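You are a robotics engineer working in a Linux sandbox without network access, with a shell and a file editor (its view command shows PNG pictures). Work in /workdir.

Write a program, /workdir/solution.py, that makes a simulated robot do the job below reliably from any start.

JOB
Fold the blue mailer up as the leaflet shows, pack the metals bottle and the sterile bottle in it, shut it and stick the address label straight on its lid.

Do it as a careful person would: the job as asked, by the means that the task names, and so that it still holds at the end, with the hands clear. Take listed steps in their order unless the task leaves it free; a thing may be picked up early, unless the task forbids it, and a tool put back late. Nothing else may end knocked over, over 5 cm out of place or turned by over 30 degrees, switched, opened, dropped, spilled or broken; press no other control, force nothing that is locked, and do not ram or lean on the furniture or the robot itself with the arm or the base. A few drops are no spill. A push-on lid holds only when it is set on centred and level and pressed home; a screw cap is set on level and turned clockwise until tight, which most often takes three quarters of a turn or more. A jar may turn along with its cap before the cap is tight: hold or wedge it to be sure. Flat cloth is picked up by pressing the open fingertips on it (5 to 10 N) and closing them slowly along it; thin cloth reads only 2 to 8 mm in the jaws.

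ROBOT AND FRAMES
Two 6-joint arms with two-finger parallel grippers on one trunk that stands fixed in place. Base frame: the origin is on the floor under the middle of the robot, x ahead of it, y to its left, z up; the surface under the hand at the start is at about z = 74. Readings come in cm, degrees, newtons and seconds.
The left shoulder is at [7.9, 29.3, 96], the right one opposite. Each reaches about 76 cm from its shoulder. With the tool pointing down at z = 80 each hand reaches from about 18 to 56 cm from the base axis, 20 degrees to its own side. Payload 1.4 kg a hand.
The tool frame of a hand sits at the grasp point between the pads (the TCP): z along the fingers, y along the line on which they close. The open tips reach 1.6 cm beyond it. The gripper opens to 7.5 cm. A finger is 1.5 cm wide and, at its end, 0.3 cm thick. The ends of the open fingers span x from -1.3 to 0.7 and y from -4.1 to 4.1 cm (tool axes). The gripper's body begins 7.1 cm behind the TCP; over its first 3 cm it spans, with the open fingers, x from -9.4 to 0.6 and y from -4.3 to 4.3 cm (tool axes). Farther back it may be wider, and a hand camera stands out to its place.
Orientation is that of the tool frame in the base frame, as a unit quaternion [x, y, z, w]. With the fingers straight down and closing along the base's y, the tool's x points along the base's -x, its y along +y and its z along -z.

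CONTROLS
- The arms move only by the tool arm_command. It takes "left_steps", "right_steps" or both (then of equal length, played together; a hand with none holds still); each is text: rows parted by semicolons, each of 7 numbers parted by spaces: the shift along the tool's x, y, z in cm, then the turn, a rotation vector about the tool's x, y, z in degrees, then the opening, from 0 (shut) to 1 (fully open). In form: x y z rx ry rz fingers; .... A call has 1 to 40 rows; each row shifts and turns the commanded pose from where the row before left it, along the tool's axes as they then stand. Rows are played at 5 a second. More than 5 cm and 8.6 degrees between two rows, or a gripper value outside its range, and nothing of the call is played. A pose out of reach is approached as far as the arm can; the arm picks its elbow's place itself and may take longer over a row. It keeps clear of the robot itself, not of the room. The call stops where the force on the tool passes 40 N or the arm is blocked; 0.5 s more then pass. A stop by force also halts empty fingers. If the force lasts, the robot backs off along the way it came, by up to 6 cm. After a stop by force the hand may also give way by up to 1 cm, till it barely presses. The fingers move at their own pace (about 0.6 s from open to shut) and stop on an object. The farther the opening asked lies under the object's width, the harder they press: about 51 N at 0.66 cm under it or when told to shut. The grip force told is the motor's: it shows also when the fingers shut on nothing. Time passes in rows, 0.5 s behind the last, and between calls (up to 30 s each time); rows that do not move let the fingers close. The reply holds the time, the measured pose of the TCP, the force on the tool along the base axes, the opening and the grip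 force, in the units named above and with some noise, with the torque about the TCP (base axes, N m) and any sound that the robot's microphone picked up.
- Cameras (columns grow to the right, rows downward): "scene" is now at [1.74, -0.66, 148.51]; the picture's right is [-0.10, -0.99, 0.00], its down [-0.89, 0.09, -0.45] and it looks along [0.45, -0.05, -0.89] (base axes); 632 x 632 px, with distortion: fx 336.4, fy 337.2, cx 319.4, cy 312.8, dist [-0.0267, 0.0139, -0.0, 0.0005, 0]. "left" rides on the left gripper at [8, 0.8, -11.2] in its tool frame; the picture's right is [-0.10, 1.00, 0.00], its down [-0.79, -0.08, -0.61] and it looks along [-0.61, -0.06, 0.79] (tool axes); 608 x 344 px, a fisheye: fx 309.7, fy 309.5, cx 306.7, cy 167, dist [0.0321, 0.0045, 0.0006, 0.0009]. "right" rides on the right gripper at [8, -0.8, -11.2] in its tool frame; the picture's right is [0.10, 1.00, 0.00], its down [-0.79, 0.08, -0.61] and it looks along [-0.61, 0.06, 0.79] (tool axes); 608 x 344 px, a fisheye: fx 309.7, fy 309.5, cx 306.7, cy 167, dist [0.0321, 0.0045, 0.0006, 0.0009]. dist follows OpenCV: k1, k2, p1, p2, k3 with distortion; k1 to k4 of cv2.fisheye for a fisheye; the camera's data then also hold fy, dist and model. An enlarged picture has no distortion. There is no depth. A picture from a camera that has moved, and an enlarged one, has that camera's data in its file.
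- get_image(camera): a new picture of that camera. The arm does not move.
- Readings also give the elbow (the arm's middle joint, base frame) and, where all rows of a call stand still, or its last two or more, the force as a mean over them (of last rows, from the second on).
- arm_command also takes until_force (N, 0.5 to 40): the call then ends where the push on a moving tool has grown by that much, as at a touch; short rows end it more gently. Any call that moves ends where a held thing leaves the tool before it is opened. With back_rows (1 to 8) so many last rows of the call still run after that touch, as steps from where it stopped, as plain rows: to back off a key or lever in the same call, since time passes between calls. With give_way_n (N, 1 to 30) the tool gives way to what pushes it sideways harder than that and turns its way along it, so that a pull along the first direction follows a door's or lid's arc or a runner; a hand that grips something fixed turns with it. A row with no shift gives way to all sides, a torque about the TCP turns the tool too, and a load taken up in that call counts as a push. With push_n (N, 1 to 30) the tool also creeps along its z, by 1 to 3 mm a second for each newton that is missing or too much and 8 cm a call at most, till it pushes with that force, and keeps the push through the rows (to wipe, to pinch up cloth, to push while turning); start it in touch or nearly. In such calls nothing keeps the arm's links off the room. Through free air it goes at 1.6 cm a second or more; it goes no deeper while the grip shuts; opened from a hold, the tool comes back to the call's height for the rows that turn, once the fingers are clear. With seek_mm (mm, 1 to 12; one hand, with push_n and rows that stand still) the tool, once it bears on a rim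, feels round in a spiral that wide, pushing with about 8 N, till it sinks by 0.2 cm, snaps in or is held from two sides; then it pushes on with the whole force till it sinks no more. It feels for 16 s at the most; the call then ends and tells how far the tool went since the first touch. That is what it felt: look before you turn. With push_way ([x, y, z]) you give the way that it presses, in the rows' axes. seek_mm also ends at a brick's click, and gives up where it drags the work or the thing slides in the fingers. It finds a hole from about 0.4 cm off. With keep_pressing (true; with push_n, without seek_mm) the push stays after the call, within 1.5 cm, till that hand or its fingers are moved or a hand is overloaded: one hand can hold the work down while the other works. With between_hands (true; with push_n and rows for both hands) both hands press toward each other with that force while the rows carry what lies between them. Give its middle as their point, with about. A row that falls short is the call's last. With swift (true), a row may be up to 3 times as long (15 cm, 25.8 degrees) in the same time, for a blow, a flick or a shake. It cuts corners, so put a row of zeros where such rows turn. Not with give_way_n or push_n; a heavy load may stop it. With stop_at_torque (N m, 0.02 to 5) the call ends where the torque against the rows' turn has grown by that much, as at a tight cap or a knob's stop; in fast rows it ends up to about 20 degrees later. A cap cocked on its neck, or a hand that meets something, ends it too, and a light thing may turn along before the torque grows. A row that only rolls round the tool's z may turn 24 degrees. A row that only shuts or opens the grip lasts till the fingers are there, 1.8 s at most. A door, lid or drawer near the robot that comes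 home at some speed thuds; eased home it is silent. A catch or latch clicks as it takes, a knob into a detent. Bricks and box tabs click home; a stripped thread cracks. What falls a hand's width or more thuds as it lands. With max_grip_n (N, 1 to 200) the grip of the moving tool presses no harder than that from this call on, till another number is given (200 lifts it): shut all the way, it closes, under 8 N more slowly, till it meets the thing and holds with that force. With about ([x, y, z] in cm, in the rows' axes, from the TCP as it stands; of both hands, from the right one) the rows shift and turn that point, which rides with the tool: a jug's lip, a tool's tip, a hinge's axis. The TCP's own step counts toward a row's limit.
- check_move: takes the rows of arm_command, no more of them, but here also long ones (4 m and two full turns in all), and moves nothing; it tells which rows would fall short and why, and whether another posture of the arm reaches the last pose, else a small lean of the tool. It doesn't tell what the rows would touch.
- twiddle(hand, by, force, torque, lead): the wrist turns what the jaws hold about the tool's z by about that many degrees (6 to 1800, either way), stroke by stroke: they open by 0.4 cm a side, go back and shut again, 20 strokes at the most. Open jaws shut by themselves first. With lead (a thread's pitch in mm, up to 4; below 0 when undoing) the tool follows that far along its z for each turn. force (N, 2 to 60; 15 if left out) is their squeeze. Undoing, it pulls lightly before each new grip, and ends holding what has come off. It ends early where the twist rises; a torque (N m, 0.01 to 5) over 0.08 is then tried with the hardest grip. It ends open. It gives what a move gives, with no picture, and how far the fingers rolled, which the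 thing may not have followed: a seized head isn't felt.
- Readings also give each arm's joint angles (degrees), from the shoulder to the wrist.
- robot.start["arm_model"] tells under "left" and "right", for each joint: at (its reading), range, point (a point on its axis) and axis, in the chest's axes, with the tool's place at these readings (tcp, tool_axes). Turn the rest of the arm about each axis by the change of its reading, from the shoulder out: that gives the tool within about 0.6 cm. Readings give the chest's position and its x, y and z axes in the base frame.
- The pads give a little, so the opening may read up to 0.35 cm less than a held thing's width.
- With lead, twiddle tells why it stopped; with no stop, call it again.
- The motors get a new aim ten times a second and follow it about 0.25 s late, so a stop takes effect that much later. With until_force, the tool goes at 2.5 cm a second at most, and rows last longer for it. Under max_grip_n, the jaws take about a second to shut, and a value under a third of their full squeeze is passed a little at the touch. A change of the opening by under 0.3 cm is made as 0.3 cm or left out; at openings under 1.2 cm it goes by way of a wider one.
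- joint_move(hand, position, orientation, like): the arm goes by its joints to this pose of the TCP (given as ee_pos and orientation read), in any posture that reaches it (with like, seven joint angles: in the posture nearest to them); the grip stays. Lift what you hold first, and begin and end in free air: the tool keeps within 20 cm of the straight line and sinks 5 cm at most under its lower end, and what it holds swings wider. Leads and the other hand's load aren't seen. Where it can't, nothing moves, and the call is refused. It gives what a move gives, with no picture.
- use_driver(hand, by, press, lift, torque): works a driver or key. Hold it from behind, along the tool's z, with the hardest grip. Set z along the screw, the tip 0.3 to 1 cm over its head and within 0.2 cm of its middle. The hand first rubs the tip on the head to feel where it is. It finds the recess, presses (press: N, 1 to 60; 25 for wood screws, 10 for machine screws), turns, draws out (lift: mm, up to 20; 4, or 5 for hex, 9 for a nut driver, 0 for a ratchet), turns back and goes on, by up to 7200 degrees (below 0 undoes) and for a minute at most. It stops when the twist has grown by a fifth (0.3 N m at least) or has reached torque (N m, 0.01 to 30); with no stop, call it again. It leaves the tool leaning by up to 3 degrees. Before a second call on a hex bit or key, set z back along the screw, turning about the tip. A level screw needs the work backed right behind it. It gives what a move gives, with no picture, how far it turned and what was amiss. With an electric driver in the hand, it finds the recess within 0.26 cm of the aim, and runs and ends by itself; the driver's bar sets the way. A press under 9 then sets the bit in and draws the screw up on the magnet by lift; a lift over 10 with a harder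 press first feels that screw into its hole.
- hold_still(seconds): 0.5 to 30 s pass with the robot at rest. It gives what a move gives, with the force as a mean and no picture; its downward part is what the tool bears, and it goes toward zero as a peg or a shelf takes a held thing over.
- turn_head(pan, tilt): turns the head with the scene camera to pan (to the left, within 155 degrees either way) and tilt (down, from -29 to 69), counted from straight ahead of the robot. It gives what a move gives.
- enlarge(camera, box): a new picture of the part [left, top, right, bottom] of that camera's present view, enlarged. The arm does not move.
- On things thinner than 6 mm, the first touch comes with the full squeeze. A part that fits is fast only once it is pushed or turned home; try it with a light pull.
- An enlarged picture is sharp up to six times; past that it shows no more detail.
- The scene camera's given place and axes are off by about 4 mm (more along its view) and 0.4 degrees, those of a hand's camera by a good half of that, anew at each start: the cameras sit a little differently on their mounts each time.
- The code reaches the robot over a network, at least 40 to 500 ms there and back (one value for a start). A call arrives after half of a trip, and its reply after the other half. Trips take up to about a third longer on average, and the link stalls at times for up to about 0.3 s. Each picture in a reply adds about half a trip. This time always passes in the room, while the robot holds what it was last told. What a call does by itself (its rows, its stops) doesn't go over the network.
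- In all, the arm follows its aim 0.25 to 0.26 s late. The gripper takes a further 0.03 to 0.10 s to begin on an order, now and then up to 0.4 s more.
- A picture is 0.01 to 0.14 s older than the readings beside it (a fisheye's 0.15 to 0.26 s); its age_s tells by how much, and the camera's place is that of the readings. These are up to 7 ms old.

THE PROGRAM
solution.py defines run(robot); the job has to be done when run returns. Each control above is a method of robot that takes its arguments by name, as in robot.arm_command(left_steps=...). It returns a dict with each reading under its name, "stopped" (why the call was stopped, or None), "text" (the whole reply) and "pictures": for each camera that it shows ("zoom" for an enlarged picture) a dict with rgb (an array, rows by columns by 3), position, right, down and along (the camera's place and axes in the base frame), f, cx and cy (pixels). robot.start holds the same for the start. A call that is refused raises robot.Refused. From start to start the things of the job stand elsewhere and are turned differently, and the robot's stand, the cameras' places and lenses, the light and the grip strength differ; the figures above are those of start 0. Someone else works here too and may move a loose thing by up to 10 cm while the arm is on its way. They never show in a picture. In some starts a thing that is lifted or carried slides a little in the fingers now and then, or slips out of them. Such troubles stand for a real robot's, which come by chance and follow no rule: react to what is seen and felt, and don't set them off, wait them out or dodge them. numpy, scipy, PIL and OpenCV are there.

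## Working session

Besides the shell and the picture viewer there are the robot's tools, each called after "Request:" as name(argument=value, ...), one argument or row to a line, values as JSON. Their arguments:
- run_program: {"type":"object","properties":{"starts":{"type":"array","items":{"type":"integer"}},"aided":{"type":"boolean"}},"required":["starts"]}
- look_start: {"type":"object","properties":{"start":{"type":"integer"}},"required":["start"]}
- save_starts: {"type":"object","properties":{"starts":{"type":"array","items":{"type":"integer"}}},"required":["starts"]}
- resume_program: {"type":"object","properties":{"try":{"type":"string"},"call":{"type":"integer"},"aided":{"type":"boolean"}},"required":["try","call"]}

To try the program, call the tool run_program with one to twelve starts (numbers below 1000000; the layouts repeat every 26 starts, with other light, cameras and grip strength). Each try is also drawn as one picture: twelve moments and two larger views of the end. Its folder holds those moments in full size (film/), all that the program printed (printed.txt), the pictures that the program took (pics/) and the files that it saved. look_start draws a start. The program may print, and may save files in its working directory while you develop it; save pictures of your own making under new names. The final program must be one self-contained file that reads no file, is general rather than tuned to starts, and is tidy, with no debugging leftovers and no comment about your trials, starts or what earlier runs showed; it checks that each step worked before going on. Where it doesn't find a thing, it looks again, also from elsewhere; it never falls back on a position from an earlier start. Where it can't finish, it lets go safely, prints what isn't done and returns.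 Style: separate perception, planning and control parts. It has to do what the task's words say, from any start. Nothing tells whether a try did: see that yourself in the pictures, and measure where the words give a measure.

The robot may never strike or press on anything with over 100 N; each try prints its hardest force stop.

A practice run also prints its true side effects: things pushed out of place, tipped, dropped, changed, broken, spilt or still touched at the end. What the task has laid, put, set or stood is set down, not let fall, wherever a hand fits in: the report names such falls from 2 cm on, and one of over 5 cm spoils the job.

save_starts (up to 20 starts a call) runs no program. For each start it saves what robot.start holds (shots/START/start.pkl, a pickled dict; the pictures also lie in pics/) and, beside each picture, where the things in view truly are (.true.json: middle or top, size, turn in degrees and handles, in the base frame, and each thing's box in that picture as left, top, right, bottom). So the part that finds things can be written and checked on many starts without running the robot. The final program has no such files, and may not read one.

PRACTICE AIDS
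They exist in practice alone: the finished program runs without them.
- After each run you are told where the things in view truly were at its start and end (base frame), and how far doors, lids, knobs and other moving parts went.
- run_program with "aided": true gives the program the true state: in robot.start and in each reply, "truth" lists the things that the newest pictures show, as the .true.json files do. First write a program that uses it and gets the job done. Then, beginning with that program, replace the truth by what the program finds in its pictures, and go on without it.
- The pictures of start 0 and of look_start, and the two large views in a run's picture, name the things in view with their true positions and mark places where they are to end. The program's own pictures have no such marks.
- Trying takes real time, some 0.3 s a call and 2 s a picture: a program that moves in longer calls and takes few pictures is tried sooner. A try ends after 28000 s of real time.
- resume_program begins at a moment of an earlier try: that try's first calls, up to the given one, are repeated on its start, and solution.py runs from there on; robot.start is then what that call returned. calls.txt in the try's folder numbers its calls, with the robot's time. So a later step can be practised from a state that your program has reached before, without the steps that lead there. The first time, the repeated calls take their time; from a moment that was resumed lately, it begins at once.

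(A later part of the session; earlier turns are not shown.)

```bash
cd /workdir; cat p/48_hands.py
```

```text
class Hands:
    """The moves that the job is made of. Each begins and ends in free air, unless it takes hold of something."""

    def __init__(self, body, scene):
        self.body, self.scene, self.arms = body, scene, body.arms

    # ---- Free air ----

    def travel(self, hand, aim, carrying=None, grip=Body.FULL_GRIP):
        """A move round whatever is in the way; carrying names a bottle that is in the hand."""
        arm, other = self.arms[hand], self.arms[OTHER[hand]]
        balls = np.vstack([card_balls(self.scene.mailer, 0.6), self.scene.bench.balls(carrying)])
        aim = within_reach(arm.chain, aim.with_gap(arm.aim.gap) if aim.gap is None else aim)
        route, _ = Surroundings(arm.chain, hand, other.chain, other.aim, balls).route(arm.aim.but(), aim, 4.5 if carrying else 2.5)
        self.body.move({hand: route}, speed=2 if carrying else 3.5, turn=5 if carrying else 7.5, grip=grip,
                       free=not carrying, holding=bool(carrying))

    def go(self, aims):
        for hand, aim in aims.items():
            if np.linalg.norm(self.arms[hand].aim.tip - aim.tip) > 3:
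                self.travel(hand, aim)

    def rest(self, hands=HANDS):
        self.go({hand: rest_aim(hand, self.scene.mailer) for hand in hands})

    def park(self, out=0.0):
        self.go({hand: park_aim(hand, out) for hand in HANDS})

    def withdraw(self):
        """Lets go and backs off along the fingers, after a move that went wrong."""
        for hand, arm in self.arms.items():
            if arm.aim.tip[2] < TABLE + 16:
                aim = arm.actual.but(gap=min(JAW, arm.gap + 1.5))
                with contextlib.suppress(Trouble):
                    self.body.move({hand: aim}, rows=4)
                    self.body.move({hand: aim.but(3 * Z - 4 * aim.axes[:, 2])}, speed=1)

    def calibrate(self, hand):
        """Learns an arm's errors from its camera's pictures of the flat blank; gives their misfit in pixels."""
        arm, blank, sightings = self.arms[hand], self.scene.mailer, []
        for aim in sighting_aims(arm.chain, hand, blank, self.scene.bench.balls()):
            self.travel(hand, aim)
            sighting = Sighting(self.body.hand_view(hand), arm)
            if sighting.match(blank, arm.errors):
                sightings.append(sighting)
        self.scene.check_unmoved()
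        if len(sightings) < 5:
            raise Trouble('too few pictures show the blank')
        errors, misfits = fit_arm(blank, sightings)
        arm.believe(errors)
        return np.mean(misfits)

    # ---- Pressing and sliding ----

    def press(self, aims, force):
        """Stands fingertips, which are just over their aims, on the card and keeps them pressing."""
        self.body.move({hand: [aim, aim.but(push=-force * Z)] for hand, aim in aims.items()}, speed=0.5)
        for _ in range(2):
            self.body.move({hand: self.arms[hand].actual.but(gap=aim.gap, push=-force * Z) for hand, aim in aims.items()}, rows=2)

    def pin(self, aims, force, approach=PIN_APPROACH):
        """Holds the mailer down at each hand's aim; approach gives the shifts that lead there."""
        ways = {hand: shifted(self.scene.mailer, hand, aim, approach) for hand, aim in aims.items()}
        for hand, way in ways.items():
            self.travel(hand, way[0])
        self.scene.check_unmoved()
        self.body.move({hand: way[1:] for hand, way in ways.items()}, free=True)
        self.press(aims, force)
        self.scene.mailer = self.scene.mailer.resting_on('base')

    def unpin(self, hands, approach=PIN_APPROACH):
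        here = {hand: self.arms[hand].actual.but(gap=self.arms[hand].aim.gap) for hand in hands}
        self.body.move({hand: shifted(self.scene.mailer, hand, here[hand], [(0, 0, 0), *approach[::-1]]) for hand in hands})

    def slide(self, stroke, path, force):
        """Drags the mailer along a path, as far as the stroke goes, with fingertips that press on it."""
        self.pin({hand: aims[0] for hand, aims in stroke.items()}, force)
        lifts = {hand: (self.arms[hand].aim.tip - aims[0].tip) * Z for hand, aims in stroke.items()}
        self.body.move({hand: dragging([aim.but(lifts[hand]) for aim in aims], force) for hand, aims in stroke.items()}, rows=3)
        self.scene.mailer = path[min(map(len, stroke.values())) - 1].resting_on('base')
        self.unpin(stroke)

    def touch_off(self, hand, aim, height=0.0):
        """How much too high the fingertips are read, as felt on a surface of that height under an aim."""
        low = aim.but(Z * (TABLE + height + standoff(aim.axes, Z) - aim.tip[2]))
        self.travel(hand, low.but(6 * Z))
        self.body.move({hand: low.but(1.2 * Z)}, free=True)
        self.body.move({hand: [low, low.but(-0.4 * Z, push=-3 * Z)]}, speed=0.4)
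        excess = self.arms[hand].actual.tip[2] - low.tip[2]
        self.body.move({hand: low.but((excess + 1) * Z)}, speed=0.4)
        return excess

    # ---- Folding ----

    def prise(self, plan, top):
        """Lifts the edge of a flat flap by tilting the hand so far."""
        hand, move, press = plan.hand, self.body.move, plan.press
        snug, rest = plan.span - 0.9, 0.45 * top
        self.travel(hand, plan.aim(-1, 0.6, 8))
        self.scene.check_unmoved()
        move({hand: plan.aim(-1, 0.6, 1)}, free=True)
        move({hand: [plan.aim(-1, 0.6), plan.aim(-1, 0.6, 0, 8, None, 0.4)]}, speed=0.3)
        pinching = ([plan.aim(-1, 0, 0, 8, snug, 0.4)] * 3
                    + [plan.aim(-1, 0, 0, force, snug, 3 / force) for force in np.linspace(8, press, 4)])
        tilting = ([plan.aim(-1, -0.3, 0, press, plan.shut, 3 / press)] * 2
                   + [plan.aim(tilt, -0.3, 0, press, plan.shut, max(0, 0.1 - tilt / 20)) for tilt in range(1, top + 1, 3)])
        easing = ([plan.aim(tilt, -0.3, 0, press, plan.shut, 0) for tilt in np.arange(top - 2, rest, -3)]
                  + [plan.aim(rest, -0.3, 0, press / 2, plan.shut, 0)])
        move({hand: pinching}, rows=1, grip=plan.grip)
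        with contextlib.suppress(Stopped):
            move({hand: tilting}, rows=1, grip=plan.grip)
        move({hand: easing}, rows=1, grip=plan.grip)
        wide = min(JAW, self.arms[hand].gap + 1.4)
        move({hand: plan.aim(rest, -0.3, 0, 0, wide)}, rows=4)
        move({hand: [plan.aim(rest, -0.3, 2, 0, wide), plan.aim(10, 0, 8, 0, wide)]})

    def push_round(self, fold, hand, excess=0.0):
        """Pushes a panel round its crease; the mailer has to be held."""
        mailer = self.scene.mailer
        before, forth, back, after = fold.in_reach(self.arms[hand].chain, mailer, hand).aims(mailer, hand)
        self.travel(hand, before[0])
        self.body.move({hand: [aim.but(excess * Z) for aim in before[1:]]}, free=True)
        self.body.follow(hand, [aim.but(excess * Z, push=aim.push) for aim in forth], lead=fold.lead, speed=fold.speed)
        self.body.move({hand: back + after}, speed=1.3)

    def pinches(self, hand, aim):
        """Whether the jaws are down at their aim and shut on the three layers of a side wall."""
        return 0.47 < self.arms[hand].gap < 1.8 and self.arms[hand].actual.tip[2] < aim.tip[2] + 1.4

    def raise_side(self, wall):
        """Curls a side wall up and pinches it double; the hand stays astride it, and the mailer has to be held."""
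        hand, move, wedge, double = wall.hand, self.body.move, wall.wedge(), wall.double()
        excess = self.touch_off(hand, wedge[0])
        move({hand: wedge[0].but(excess * Z)}, speed=0.4)
        self.body.follow(hand, [aim.but(excess * Z, push=aim.push) for aim in wedge], lead=2, speed=1)
        move({hand: wall.climb()}, speed=1)
        move({hand: double[0]}, rows=8)
        for aim in double[1:]:
            move({hand: aim}, speed=0.65, grip=10, trimmed=True)
            self.arms[hand].take_up_lag()
        move({hand: double[-1].with_gap(0)}, rows=5, grip=10)
        if not self.pinches(hand, double[-1]):
            move({hand: [aim.but() for aim in double[-3:0:-1]]}, speed=1)
            raise Trouble('the side wall does not fold double')
        for aim in wall.mount():
            move({hand: aim}, speed=0.6)
        on_top = self.arms[hand].actual.but(gap=aim.gap)
        for force in (16, 16, 7):
            move({hand: on_top.but(push=-force * Z)}, rows=5)

    def lock_side(self, wall, clicked):
        """Brings the inner wall of a raised side home and presses on it till its tabs have clicked."""
        hand, other, move, pinch = wall.hand, OTHER[wall.hand], self.body.move, wall.pinch()
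        on_top = self.arms[hand].actual.but(gap=self.arms[hand].aim.gap)
        self.travel(other, pinch[0].but(wall.mailer.way(0, -1, 2)))
        move({other: pinch[:4]}, speed=0.7)
        move({hand: shifted(wall.mailer, hand, on_top, [(0.3, 0, 0.6)])}, rows=3)
        move({other: pinch[4:]}, speed=0.5, grip=9)
        move({other: pinch[-1].with_gap(0)}, rows=4, grip=9)
        if self.pinches(other, pinch[-1]):
            move({other: self.arms[other].actual.but(gap=0, push=-6 * Z)}, rows=3, grip=4)
            for force in (14, 20, 26):
                if not clicked():
                    with contextlib.suppress(Stopped):
                        move({hand: [on_top.but(push=-force * Z)] * 2}, rows=4)
        move({hand: on_top.but(push=-4 * Z), other: pinch[-1].with_gap(3.6)}, rows=5)
        move({other: self.arms[other].aim.but(-9 * pinch[-1].axes[:, 2])})
        move({hand: shifted(wall.mailer, hand, on_top, [(0, 0, 0.3), (1, 0, 1.5), (7, 0, 5)])})

    def hold_lid(self, hand):
        """Takes the standing lid between the jaws, reaching over a wing that is still flat."""
        mailer = self.scene.mailer
        self.travel(hand, astride_lid(mailer, hand, 8, 3, 6))
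        self.scene.check_unmoved()
        self.body.move({hand: astride_lid(mailer, hand, -2.2, 3, 6)}, free=True)
        self.body.move({hand: astride_lid(mailer, hand, -2.2, 0, 0)}, rows=6)

    def let_go_of_lid(self, hand):
        self.body.move({hand: astride_lid(self.scene.mailer, hand, -2.2, 3, 6)}, rows=5)
        self.body.move({hand: astride_lid(self.scene.mailer, hand, 8, 3, 6)})

    def pinch_wing(self, hand):
        """Takes a wing round its crease and holds it to the lid; the mailer has to be held till then."""
        mailer = self.scene.mailer
        aims = wing_wrap(mailer, hand)
        self.travel(hand, shifted(mailer, hand, aims[0], [(6, 1, 1)])[0])
        self.body.move({hand: aims[0]}, free=True)
        self.body.follow(hand, aims, lead=4, speed=1.2)
        self.body.move({hand: astride_lid(mailer, hand, -2.2, 0.2, 0)}, rows=7)

    def let_go_of_wing(self, hand):
        aims = [aim.but(push=aim.push / 2) for aim in wing_wrap(self.scene.mailer, hand)[:-7:-1]]
        self.body.move({hand: aims[0]}, rows=5)
        self.body.move({hand: aims + shifted(self.scene.mailer, hand, aims[-1], [(8, 0, 2)])}, speed=1.2)

    def shut(self, plan):
        hand, other, leading, pressing = plan.hand, OTHER[plan.hand], plan.leading(), plan.pressing()
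        self.pin({other: backstop(plan.mailer, other)}, 16, BACKSTOP_APPROACH)
        self.travel(hand, leading[0].but(4 * Z))
        self.body.move({hand: leading[0]}, free=True)
        self.body.follow(hand, leading, lead=2, speed=1)
        for aim in pressing:
            self.body.move({hand: aim}, speed=0.5)
        self.body.move({hand: [pressing[-1].but(), pressing[-1].but(6 * Z)]}, speed=0.5)
        self.unpin([other], BACKSTOP_APPROACH)

    # ---- Bottles ----

    BOTTLE_GRIP = 18

    def carry(self, name, plan):
        """Takes a bottle where the hand's camera sees it and sets it down at the plan's goal; back, if the mailer has moved."""
        hand, bottles = plan.hand, self.scene.bench.bottles
        move = functools.partial(self.body.move, grip=self.BOTTLE_GRIP, holding=True)
        self.travel(hand, plan.taking(bottles[name])[0])
        seen = fit_bottle(self.body.hand_view(hand), name, bottles[name], 3, 20)
        if not seen:
            raise Trouble(f'the {name} is no longer where it was')
        _, over, down = plan.taking(seen)
        move({hand: [over, down]}, speed=1)
        move({hand: down.with_gap(0)}, rows=7)
        if not BOTTLE - 0.6 < self.arms[hand].gap < BOTTLE + 0.5:
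            raise Trouble(f'the {name} was not gripped')
        back = [down.but(height * Z, gap=0) for height in (4.3, 0.8, 0)]
        setting, bottles[name] = plan.setting(), plan.goal
        move({hand: back[0]}, speed=1)
        self.travel(hand, setting[0], name, self.BOTTLE_GRIP)
        if self.scene.has_moved():
            setting, bottles[name] = back, seen
            self.travel(hand, setting[0], name, self.BOTTLE_GRIP)
        move({hand: setting[1:-1]}, speed=1.2)
        move({hand: setting[-1].but(push=-2 * Z)}, speed=0.4)
        loose = self.arms[hand].actual.but(0.1 * Z, gap=BOTTLE + 1.2)
        self.body.move({hand: loose}, rows=4)
        self.body.move({hand: [loose.but(-5 * loose.axes[:, 2]), loose.but(Z - 11 * loose.axes[:, 2])]}, speed=1.2)

    # ---- Label ----

    def take_label(self, grip):
        hand, move, bench = grip.hand, self.body.move, self.scene.bench
        self.travel(hand, grip.taking(bench.feeder)[0].but(4 * Z))
        seen = fit_label(self.body.hand_view(hand), bench.feeder, FEEDER_TOP, turn=10)
        if not seen:
            raise Trouble('the label is no longer where it was')
        before, under, closing, held = grip.taking(seen)
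        move({hand: before}, free=True)
        move({hand: under}, speed=0.6)
        move({hand: [closing, held]}, rows=5)
        move({hand: grip.peeling(seen)}, speed=0.5)

    def line_up_label(self, grip):
        """Holds the label over its place; gives that place as the hand has to aim at it."""
        place = aimed = label_place(self.scene.mailer)
        expected, height, slope = grip.hovering(place)
        for _ in range(2):
            self.body.move({grip.hand: grip.laying(aimed)[0]}, speed=0.6)
            seen = self.scene.label_near(expected, height, slope)
            if seen:
                aside = seen.local(expected.origin)[0]
                aimed = Frame(*aimed.world(aside * X)[:2], aimed.yaw + wrap(expected.yaw - seen.yaw))
        return aimed

    def lay_label(self, grip):
        """Lays the held label on the lid; the other hand holds it there while the fingers come off its glue."""
        hand, other, move, mailer = grip.hand, OTHER[grip.hand], self.body.move, self.scene.mailer
        self.go({hand: grip.laying(label_place(mailer))[0]})
        place = self.line_up_label(grip)
        laying = grip.laying(place)
        move({hand: laying[:2]}, speed=0.6)
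        move({hand: laying[2:]}, speed=0.4)
        self.pin({other: on_label(mailer, other, 1.6)}, 14, LABEL_APPROACH)
        loose = grip.at(place, (0, -2.6, LID_TOP + 0.5), 2.2)
        move({hand: loose}, rows=6)
        move({hand: loose.but(mailer.way(0, -5, 0))}, speed=0.3)
        move({hand: loose.but(mailer.way(0, -5, 6))})

    def rub_label(self, hand):
        """Presses the label on, place by place, with a hand that already stands on it."""
        for v in (3.2, 0, -1.6, -3.2):
            here, aim = self.arms[hand].aim, on_label(self.scene.mailer, hand, v)
            self.body.move({hand: [here.but(), here.but(1.8 * Z), aim.but(1.8 * Z), aim] + [aim.but(push=-8 * Z)] * 2}, speed=0.6)
        self.unpin([hand], LABEL_APPROACH)
```

```bash
cd /workdir; cat p/40_control.py p/45_scene.py dev.py
```

```text
# ======================================================================================================
# Control
# ======================================================================================================

class Stopped(Trouble):
    """The robot stopped a move; the hands that moved no longer press."""


class Arm:
    """One arm: where it truly is, where it is aimed, and the commands that take it there.

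    The joints are soft and stick, so each is commanded beyond its goal by its dead band, in the way that it
    moves, and further by the angle that makes the wanted push. The dead band grows with the joint's load.
    """

    BAND_PER_LOAD = np.array([.12, .12, .12, .5, .8, .8])
    TRIM_LIMIT = np.array([1.2, 1.5, 1.5, 5, 5, 3])

    def __init__(self, start, hand):
        self.hand, self.chain, self.errors = hand, Chain(start, hand), Errors()
        self.bands = {1: np.array([.45, .1, .12, .5, .65, .75]), -1: -np.array([.45, .48, .4, .7, .88, .82])}
        self.lessons = {1: np.ones(6), -1: np.ones(6)}
        self.sense, self.travel, self.band, self.trim, self.torque = np.zeros((5, 6))
        self.read(start)
        self.command, self.goal, self.sent = self.q.copy(), self.q.copy(), self.reading
        self.aim = self.actual.but(gap=min(JAW, self.gap))

    def read(self, reply):
        def value(name):
            return reply[f'{self.hand}_{name}']

        self.reading = np.array(value('ee_pos')), Rotation.from_quat(value('orientation')).as_matrix()
        self.q = self.chain.solve(*self.reading, np.array(value('joint angles'))[Chain.USED])[0]
        self.gap, self.grip, self.force = value('opening'), value('finger_force'), np.array(value('wrist_force'))

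    def slack(self, q, sense):
        return self.errors.slack(self.chain.load(q) - self.torque, sense)

    @property
    def actual(self):
        p, r = self.chain.pose(self.q + self.slack(self.q, self.sense))
        return Aim(p + TIP * r[:, 2] + self.errors.base, r, self.gap)

    def believe(self, errors):
        self.errors = errors
        self.aim = self.actual.but(gap=self.aim.gap)
        self.goal = self.q.copy()

    def commands(self, way):
        """The pose to command for each aim of a way."""
        poses, turned_at = [], self.goal if self.trim.any() else self.q
        self.travel = np.zeros(6)
        for aim in way:
            _, axes, jac = self.chain.jacobian(self.goal)
            self.torque = jac.T @ np.r_[aim.push, aim.twist + np.cross(TIP * axes[:, 2], aim.push)] / 100
            slack = self.slack(self.goal, self.sense / 2)
            self.goal = self.chain.solve(aim.tcp - self.errors.base, aim.axes, self.goal + slack)[0] - slack
            step = self.goal - turned_at
            moves = np.abs(step) > 0.06
            sense = np.where(moves, np.sign(step), self.sense)
            self.travel = self.travel * (sense == self.sense) + np.abs(step) * moves
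            self.sense, turned_at = sense, np.where(moves, self.goal, turned_at)
            self.band = (self.bands[1] * (sense > 0) + self.bands[-1] * (sense < 0)
                         + sense * self.BAND_PER_LOAD * np.abs(self.chain.load(self.goal) - self.torque))
            lead = self.band - self.errors.backlash * sense / 2 + self.trim + np.degrees(self.torque / Chain.STIFFNESS)
            command = self.goal + lead / max(1, np.linalg.norm(jac[:3] @ np.radians(lead)) / Chain.MOST_LEAD)
            self.command = np.clip(command, self.chain.limits[:, 0] + 0.3, self.chain.limits[:, 1] - 0.3)
            poses.append((*self.chain.pose(self.command), aim.gap))
        self.aim = way[-1]
        return poses

    def learn_bands(self, q_before):
        """After a move through free air, the lag of each joint that moved is its dead band."""
        moved = (self.travel > 0.8) & (np.abs(self.q - q_before) > 0.5)
        for sense, band in self.bands.items():
            taught = moved & (self.sense == sense)
            self.lessons[sense] = np.minimum(self.lessons[sense] + taught, 8)
            band += np.clip(self.command - self.q - self.band, -0.6, 0.6) * taught / self.lessons[sense]

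    def take_up_lag(self, gain=0.8):
        """Adds what the joints lag behind their goal to the commands that follow."""
        lag = self.goal - self.errors.backlash * self.sense / 2 - self.q
        self.trim = np.clip(self.trim + gain * lag, -self.TRIM_LIMIT, self.TRIM_LIMIT)

    def lost_track(self):
        return np.abs(self.command - self.q - self.band).max() > 3.0

    def way(self, aims, speed, turn, rows):
        """One aim a row from the present aim through the given ones, easing out at the end."""
        way, last = [self.aim], self.aim
        for aim in aims:
            aim = within_reach(self.chain, aim.with_gap(last.gap) if aim.gap is None else aim)
            count = rows or int(np.ceil(max(np.linalg.norm(aim.tcp - last.tcp) / speed,
                                            np.linalg.norm(rotvec_of(last.axes.T @ aim.axes)) / turn,
                                            np.linalg.norm(aim.push - last.push) / 4, 1) - 1e-6))
            way += [last.toward(aim, (i + 1) / count) for i in range(count)]
            last = aim
        before = Aim(way[-2].tip, way[-2].axes, last.gap, last.push, last.twist)
        size = max(np.linalg.norm(last.tcp - before.tcp) / 0.35, np.linalg.norm(rotvec_of(before.axes.T @ last.axes)))
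        parts = (.5, .8, .93) if size > 3 else (.6, .88) if size > 1.5 else ()
        return way[1:-1] + [before.toward(last, part) for part in parts] + [last]


class Body:
    """The robot's two arms and cameras."""

    FULL_GRIP = 200

    def __init__(self, robot):
        self.robot = robot
        self.arms = {hand: Arm(robot.start, hand) for hand in HANDS}
        self.reply = robot.start
        self.head_error = np.zeros(6)
        self.head_picture = None
        self.clicks = 0

    def call(self, control, **arguments):
        self.reply = getattr(self.robot, control)(**arguments)
        self.clicks += sum(line.count('click') for line in self.reply['text'].splitlines() if line.startswith('heard'))
        if 'left_ee_pos' in self.reply:
            for arm in self.arms.values():
                arm.read(self.reply)
        return self.reply

    def turn_head(self, pan, tilt):
        self.call('turn_head', pan=pan, tilt=tilt)
        return self.overview()

    def overview(self):
        self.head_picture = self.call('get_image', camera='scene')['pictures']['scene']
        return View(self.head_picture, self.head_error)

    def zoom(self, centre, half):
        """An enlarged picture of the head camera that shows so many cm to each side of a point."""
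        whole = View(self.head_picture, self.head_error)
        size = np.array(whole.rgb.shape[1::-1])
        side = min(size.min(), int(2 * half * whole.focal[0] / ((centre - whole.pose[0]) @ whole.pose[1][:, 2])))
        corner = np.clip(whole.project(centre) - side / 2, 0, size - side).astype(int)
        reply = self.call('enlarge', camera='scene', box=[*corner.tolist(), *(corner + side).tolist()])
        return View(reply['pictures']['zoom'], self.head_error)

    def hand_view(self, hand):
        """A picture of a hand's camera, placed where the arm's errors say that it truly is."""
        self.call('hold_still', seconds=0.5)
        view, arm = View(self.call('get_image', camera=hand)['pictures'][hand]), self.arms[hand]
        view.pose = Sighting(view, arm).camera(arm.errors)
        return view

    def move(self, aims, speed=2.0, turn=5.0, rows=None, grip=FULL_GRIP, free=False, trimmed=False, holding=False):
        """Takes each hand through its aims; speed and turn are per row."""
        before = {hand: self.arms[hand].q.copy() for hand in aims}
        for hand in aims:
            self.arms[hand].trim *= trimmed
        poses = {hand: self.arms[hand].commands(self.arms[hand].way(way if isinstance(way, list) else [way],
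                                                                    speed, turn, rows))
                 for hand, way in aims.items()}
        self._play(poses, grip, holding)
        if free:
            for hand in aims:
                arm = self.arms[hand]
                if arm.lost_track():
                    self.reset(hand)
                else:
                    arm.learn_bands(before[hand])

    def follow(self, hand, aims, lead=2, **options):
        """Takes a hand along aims against a load, never aiming far ahead of where it has got to.

        Gives the number of the aim that was reached.
        """
        arm, reached, aimed = self.arms[hand], 0, -1
        tips = np.array([aim.tip for aim in aims])
        for _ in range(len(aims) // lead + 6):
            aimed, first = min(max(aimed, reached + lead), len(aims) - 1), max(aimed, reached - 1) + 1
            self.move({hand: aims[min(first, aimed):aimed + 1]}, trimmed=True, **options)
            reached = int(np.linalg.norm(tips - arm.actual.tip, axis=1).argmin())
            if reached == len(aims) - 1:
                break
            if reached > aimed + 2:
                arm.trim *= 0
            else:
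                arm.take_up_lag()
        return reached

    def reset(self, hand):
        """Commands the arm's present pose outright, so that the robot's aim is known again."""
        arm = self.arms[hand]
        pose = arm.reading
        try:
            self.call('joint_move', hand=hand, position=pose[0].tolist(),
                      orientation=Rotation.from_matrix(pose[1]).as_quat().tolist())
        except self.robot.Refused:
            pose = arm.chain.pose(arm.q + arm.band)
        arm.sent, arm.command = pose, arm.chain.solve(*pose, arm.q)[0]
        arm.believe(arm.errors)

    def _in_step(self, poses):
        """The hands' poses as lists of equal length, with steps that are too long divided."""
        rows, last = {hand: [] for hand in poses}, {hand: self.arms[hand].sent for hand in poses}
        for i in range(max(map(len, poses.values()))):
            goal = {hand: way[min(i, len(way) - 1)] for hand, way in poses.items()}
            turn = {hand: rotvec_of(last[hand][1].T @ goal[hand][1]) for hand in poses}
            count = 1 + int(max(max(np.linalg.norm(goal[hand][0] - last[hand][0]) / 4.8,
                                    np.linalg.norm(turn[hand]) / 8.3) for hand in poses))
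            for hand in poses:
                (p, r), (end, _, gap) = last[hand][:2], goal[hand]
                rows[hand] += [(p + (end - p) * k / count, r @ turn_of(turn[hand] * k / count), gap)
                               for k in range(1, count + 1)]
            last = goal
        return rows

    def _play(self, poses, grip, holding):
        """Plays the poses. The robot also stops where mere card slips out of the jaws; from there the move goes on."""
        while any(poses.values()):
            rows, steps = self._in_step(poses), {}
            for hand, way in rows.items():
                arm, text = self.arms[hand], []
                for p, r, gap in way[:40]:
                    at, axes = arm.sent
                    numbers = [*axes.T @ (p - at), *rotvec_of(axes.T @ r), np.clip(gap / JAW, 0, 1)]
                    text.append(' '.join(f'{number:.4f}' for number in numbers))
                    arm.sent = p, r
                steps[hand + '_steps'] = ';'.join(text)
            stopped, played = self.call('arm_command', max_grip_n=grip, **steps)['stopped'], 40
            if stopped and (holding or 'left the tool' not in stopped):
                self._take_stop(rows)
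                raise Stopped(stopped)
            if stopped:
                played = min(int(stopped.split()[3]), len(way) - 1)
                rows |= {hand: [(*arm.sent, arm.aim.gap)] * len(way) for hand, arm in self.arms.items() if hand not in rows}
                for arm in self.arms.values():
                    arm.sent = arm.reading
            poses = {hand: way[played:] for hand, way in rows.items()}

    def _take_stop(self, moved):
        """After a stop both arms are aimed where they are; a hand that held the work down presses again."""
        pushes = {hand: arm.aim.push for hand, arm in self.arms.items() if hand not in moved}
        for arm in self.arms.values():
            arm.sent, arm.command = arm.reading, arm.q.copy()
            arm.believe(arm.errors)
        for hand, push in pushes.items():
            if push.any():
                self.move({hand: self.arms[hand].aim.but(push=push)})


class Scene:
    """What the cameras have told of the mailer and of the things round it."""

    def __init__(self, body):
        self.body, self.mailer, self.bench = body, Mailer(42, 0, FACING), Bench()
        self.other_blue, self.locked = np.zeros((0, 3)), set()

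    def finder(self, view):
        return MailerFinder(view, self.other_blue)

    def close_up(self):
        cloud = self.mailer.cloud()
        return self.body.zoom((cloud.min(0) + cloud.max(0)) / 2, 27)

    def look(self, ranges=None, guesses=({},)):
        """Brings the mailer up to date; ranges gives the angles that creases may have, and guesses their likely ones."""
        finder, guesses = self.finder(self.close_up()), [self.mailer.folded(angles) for angles in guesses]
        if 5 < self.mailer.angles['base'] + self.mailer.angles['back'] < 35:
            guesses = [guess.resting_on(name) for guess in guesses for name in ('base', 'back')]
        self.mailer, overlap = max((finder.fit(guess, ranges or {}, self.locked) for guess in guesses), key=lambda fit: fit[1])
        return overlap

    def is_shut(self):
        return lid_is_down(self.close_up(), self.mailer)

    def label_near(self, guess, height, slope=0.0):
        return fit_label(self.body.zoom(guess.world(height * Z), 12), guess, height, slope)

    def has_moved(self):
        return self.finder(self.close_up()).stray(self.mailer) > 0.1

    def check_unmoved(self):
        if self.has_moved():
            raise Trouble('the mailer is no longer where it was')

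    def find(self, view, name):
        """Looks for a thing in a wide view, and then closely at each place where it may be; tells whether it was found."""
        if name == 'mailer':
            self.mailer = self.finder(view).search(self.mailer, 35, 180)
            return self.look() > 0.85
        if name == 'label':
            fits = (self.label_near(guess, FEEDER_TOP) for guess in spot_labels(view, self.bench.edge))
        else:
            fits = (fit_bottle(self.body.zoom(guess.origin, 12), name, guess) for guess in spot_bottles(view, name))
        found = next(filter(None, itertools.islice(fits, 3)), None)
        if found and name == 'label':
            self.bench.feeder = found
        elif found:
            self.bench.bottles[name] = found
        return bool(found)

    def survey_bench(self, view):
        self.bench.edge = table_edge(view)
        self.bench.leaflet, self.other_blue = find_leaflet(view)

    def calibrate_head(self):
        view = self.close_up()
        self.body.head_error = fit_head(view, self.mailer)
        view.pose = view.corrected(self.body.head_error)
        self.mailer = self.finder(view).refine(self.mailer, {})


# ---- dev harness ----
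import re,pickle,json,time,traceback
np.set_printoptions(precision=1,suppress=True,linewidth=190)
NAMES={'front wall':'front','back wall':'back','lid':'lid','tuck flap':'tuck'}
for _h in HANDS: NAMES|={_h+' front ear':_h+' front ear',_h+' back ear':_h+' back ear',_h+' outer wall':_h+' outer',_h+' wall top':_h+' top',_h+' inner wall':_h+' inner',_h+' lid wing':_h+' wing'}
ab=lambda k:''.join(w[0] for w in k.split()).upper() if ' ' in k else k
LOG=[]
def log(*a):
    LOG.append(' '.join(map(str,a)))
    with open('log.txt','a') as f: f.write(LOG[-1]+'\n')
    if LOUD: print(LOG[-1])
LOUD=False; DETAIL=(); LIMIT=9999
class Limit(BaseException): pass
class DevBody(Body):
    chk=False; joints=False; snap=(); split=0; n0=0
    def __init__(s,robot,n=0):
        Body.__init__(s,robot); s.truth={}; s.n=n; s.note(robot.start)
    def note(s,r):
        for t in r.get('truth',[]): t['n']=s.n; s.truth[t['name'].replace('blue mailer ','')]=t
        T=s.truth
        if T.get('blue mailer',{}).get('n')!=s.n and all(T.get(k,{}).get('n')==s.n and T[k]['now']>80 for k in ('left wall top','right wall top')):
            l,r=(np.array(T[k]['centre']) for k in ('left wall top','right wall top')); T['blue mailer']=dict(centre=((l+r)/2).round(1).tolist(),yaw=round(np.degrees(np.arctan2(*(r-l)[1::-1]))),tilt=0,n=s.n)
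    def call(s,c,**a):
        if s.n>=s.n0+LIMIT: raise Limit
        if c=='arm_command' and s.split and any(f.name in DETAIL for f in traceback.extract_stack()):
            R={k:v.split(';') for k,v in a.items() if k.endswith('steps')}; n=len(next(iter(R.values())))
            if n>s.split+2:
                r=s.call(c,**(a|{k:';'.join(v[:s.split]) for k,v in R.items()}))
                if r['stopped']: return r
                r=s.call(c,**(a|{k:';'.join(v[s.split:]) for k,v in R.items()}))
                if r['stopped']: w=r['stopped'].split(); w[3]=str(int(w[3])+s.split); r['stopped']=' '.join(w)
                return r
        if c=='arm_command' and s.chk:
            t=s.robot.check_move(**{k:v for k,v in a.items() if k.endswith('steps')})['text']; s.n+=1
            if 'fall short' in t: log('  SHORT',s.n,re.sub(r'row [\d, ]+ \(','(',t)[:150])
        s.n+=1; r=Body.call(s,c,**a); s.note(r)
        if r.get('stopped'): log('  STOP',s.n,r['stopped'][:110])
        h=[l for l in r.get('text','').split('\n') if l.startswith('heard')]
        if h: log('  SOUND',s.n,h[0][:100])
        if c=='arm_command' and any(f.name in DETAIL for f in traceback.extract_stack()):
            s.job.note()
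            for k in s.snap:
                cv2.imwrite('snap%04d_%s.png'%(s.n,k),s.robot.get_image(camera=k)['pictures'][k]['rgb'][:,:,::-1])
            s.n+=len(s.snap)
            if s.joints:
                for h,m in s.arms.items():
                    if h+'_steps' in a: log('       aim',s.job.mailer.local(m.aim.tip).round(1),'push',m.aim.push@s.job.mailer.axes,'q',m.q.round(),'lag',m.goal-m.q,'trim',m.trim,'off %.1f %.0f'%(np.linalg.norm(m.sent[0]-m.reading[0]),np.linalg.norm(rotvec_of(m.sent[1].T@m.reading[1]))),a[h+'_steps'].count(';')+1)
        return r
    def reset(s,h):
        a=s.arms[h]; log('  RESET',s.n,h,(a.command-a.q-a.band).round(1)); Body.reset(s,h)
    def true(s):
        m=s.truth.get('blue mailer')
        return m and Mailer(*m['centre'][:2],m['yaw'],{NAMES[k]:t['now'] for k,t in s.truth.items() if k in NAMES})
_look=Scene.look
def dev_look(s,ranges=None,guesses=({},)):
    g=s.mailer; ov=_look(s,ranges,guesses); b=s.body; T=b.true(); m=s.mailer; T=T and (T.resting_on('back') if m.angles['base']>3 else T); ranges=ranges or {}
    stale={NAMES[k] for k,t in b.truth.items() if k in NAMES and t['n']!=b.n}
    pickle.dump(dict(pic={k:v for k,v in b.reply['pictures']['zoom'].items()},he=b.head_error,ob=s.other_blue,guess=(*g.origin[:2],g.yaw,g.angles),ranges=ranges,guesses=guesses,true=T and (*T.origin[:2],T.yaw,T.angles),stale=stale),open('look%04d.pkl'%b.n,'wb'))
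    if T: log(' look#%d (%.1f %.1f %.0f)d%s%+.0f ov%.2f'%(b.n,*m.origin[:2],wrap(m.yaw),(m.origin-T.origin)[:2].round(1),wrap(m.yaw-T.yaw),ov),' '.join('%s=%.0f%s%s'%(ab(k),T.angles[k],'?'*(k in stale),'(%.0f)'%m.angles[k] if abs(m.angles[k]-T.angles[k])>4 else '') for k in PANELS if abs(m.angles[k]-T.angles[k])>8 and k not in stale or (k in ranges and max(abs(T.angles[k]),abs(m.angles[k]))>1.5)))
    else: log(' look#%d (%.1f %.1f %.0f) ov%.2f'%(b.n,*m.origin[:2],wrap(m.yaw),ov),' '.join('%s=%.0f'%(ab(k),m.angles[k]) for k in ranges))
    b.job.save(); return ov
Scene.look=dev_look
_stray=MailerFinder.stray
def dev_stray(s,m):
    r=_stray(s,m)
    if r>.03: log('  stray %.2f'%r)
    return r
MailerFinder.stray=dev_stray
_find=Scene.find
def dev_find(s,view,name):
    ok=_find(s,view,name)
    if name!='mailer':
        f=s.bench.feeder if name=='label' else s.bench.bottles.get(name); t=s.body.truth.get('address label' if name=='label' else name)
        log(' find#%d'%s.body.n,name[:7],f.pose.round() if ok else 'NOT FOUND',*(('d',f.origin[:2]-t['centre'][:2],round(wrap(f.yaw-t['yaw']))) if ok and t else ()))
        s.body.job.save()
    return ok
Scene.find=dev_find
_near=Scene.label_near
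def dev_near(s,g,h,slope=0.):
    f=_near(s,g,h,slope); t=s.body.truth.get('address label'); T=s.body.true()
    log(' label#%d'%s.body.n,'exp',g.pose,round(h,1),'seen',f and f.pose,*(('true',t['centre'],t['yaw'],t.get('tilt'),'?'*(t['n']!=s.body.n),'on box',T.local(t['centre']),round(wrap(t['yaw']-T.yaw))) if t and T else ())); return f
Scene.label_near=dev_near
_shut=Scene.is_shut
def dev_shut(s):
    r=_shut(s); log(' is_shut',r); return r
Scene.is_shut=dev_shut
def _traced(cls,name,show):
    f=getattr(cls,name)
    def g(s,*a,**k):
        n=s.body.n
        try: r=f(s,*a,**k)
        except Trouble as e: log('  !%s#%d-%d: %s'%(name,n,s.body.n,str(e)[:80])); raise
        if show: log(' %s#%d-%d'%(name,n,s.body.n),show(s,r,*a))
        return r
    setattr(cls,name,g)
for _n,_f in dict(calibrate=lambda s,r,h:'%s %.2f %s %s'%(h,r,s.arms[h].errors.offset,s.arms[h].errors.base),slide=lambda s,r,st,p,f:'%d/%d -> %s'%(len(next(iter(st.values()))),len(p),s.scene.mailer.pose.round()),
    prise=lambda s,r,p,t:'%s %d'%(p.hand,t),push_round=lambda s,r,f,h,e=0:'%s %s %.1f'%(h,f.panel,e),lock_side=lambda s,r,w,c:'%s clicks %d'%(w.hand,s.body.clicks),
    carry=lambda s,r,n,p:'%s %s %s -> %s'%(n[:7],p.hand,p.grip,p.goal.pose.round()),shut=lambda s,r,p:p.hand,pin=None,raise_side=None,pinch_wing=None,hold_lid=None,take_label=lambda s,r,g:(g.heading,g.pitch),lay_label=None,touch_off=None).items(): _traced(Hands,_n,_f)
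for _n in ('set_aside','make_room'): _traced(Job,_n,None)
_route=Surroundings.route
def dev_route(s,a,b,wanted=2.5):
    r,lack=_route(s,a,b,wanted); c=s.clearance(b)
    if lack>.3 or c<.3: log('  LACK',s.hand,round(lack,1),b.tip.round(),round(s.clearance(a),1),round(c,1))
    return r,lack
Surroundings.route=dev_route
class DevJob(Job):
    on=()
    def __init__(s,b): Job.__init__(s,b); b.job=s
    def save(s):
        b=s.body; m=s.mailer; B=s.bench
        json.dump(dict(E={h:a.errors.values.tolist() for h,a in b.arms.items()},bands={h:[a.bands[1].tolist(),a.bands[-1].tolist()] for h,a in b.arms.items()},he=b.head_error.tolist(),m=[*m.origin[:2],m.yaw,m.angles],
            edge=B.edge,ob=s.scene.other_blue.round(1).tolist(),leaflet=B.leaflet.tolist(),feeder=B.feeder and B.feeder.pose.tolist(),bottles={k:v.pose.tolist() for k,v in B.bottles.items()},gap={h:a.aim.gap for h,a in b.arms.items()},n=b.n),open('state%04d.json'%b.n,'w'),default=float)
    def load(s,S):
        b=s.body; B=s.bench; b.head_error=np.array(S['he']); s.scene.mailer=Mailer(*S['m'])
        for h in HANDS:
            if s.angles[h+' outer']>80:
                L=['front','back']+[h+' '+k for k in ('outer','top','inner','front ear','back ear')]; s.expect(dict.fromkeys(L,90)); s.scene.locked|=set(L)
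        B.edge=S['edge']; B.leaflet=np.reshape(S['leaflet'],(-1,3)); B.feeder=S['feeder'] and Frame(*S['feeder']); B.bottles={k:Frame(*v) for k,v in S['bottles'].items()}
        for h,a in b.arms.items(): a.believe(Errors(S['E'][h])); a.bands={1:np.array(S['bands'][h][0]),-1:np.array(S['bands'][h][1])}; Body.reset(b,h)
        v=b.turn_head(0,62); s.scene.other_blue=np.reshape(S['ob'],(-1,3)) if 'ob' in S else find_leaflet(View(b.head_picture))[1]
    def note(s,t=''):
        m=s.mailer; b=s.body; T=b.true(); st=[f.name for f in traceback.extract_stack() if f.name in DETAIL]
        log('   %d'%b.n,t,*['%s%s%.1f/%.0f F%s'%(h[0].upper(),m.local(a.actual.tip).round(1),a.gap,a.grip,(a.force@m.axes).round(0)) for h,a in b.arms.items() if a.actual.tip[2]<90],
            *(['|',m.local(T.origin)[:2].round(1),round(wrap(T.yaw-m.yaw)),*['%s=%.0f%s'%(ab(NAMES[k]),t['now'],'?'*(t['n']!=b.n)) for k,t in sorted(b.truth.items()) if k in NAMES and abs(t['now'])>1.5 and any(o in NAMES[k] for o in s.on)]] if T else []))
    def play(s,first=0,last=99):
        for i,(name,step) in enumerate(s.steps().items()):
            if first<=i<=last:
                t0=time.process_time(); n=s.body.n; log('==',i,name)
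                try: step()
                except Trouble as e: print('GAVE UP',i,name,'#%d'%s.body.n,e); log('GAVE UP',e); s.hands.withdraw(); break
                except Exception: print(traceback.format_exc()[-900:]); break
                s.save(); log('   done #%d t%.0f cpu%.0f'%(s.body.n,s.body.reply.get('time',0),time.process_time()-t0))
        else: print('THROUGH #%d'%s.body.n)
def begin(robot,S=None):
    j=DevJob(DevBody(robot,S['n'] if S else 0))
    if S: j.load(S)
    return j
```

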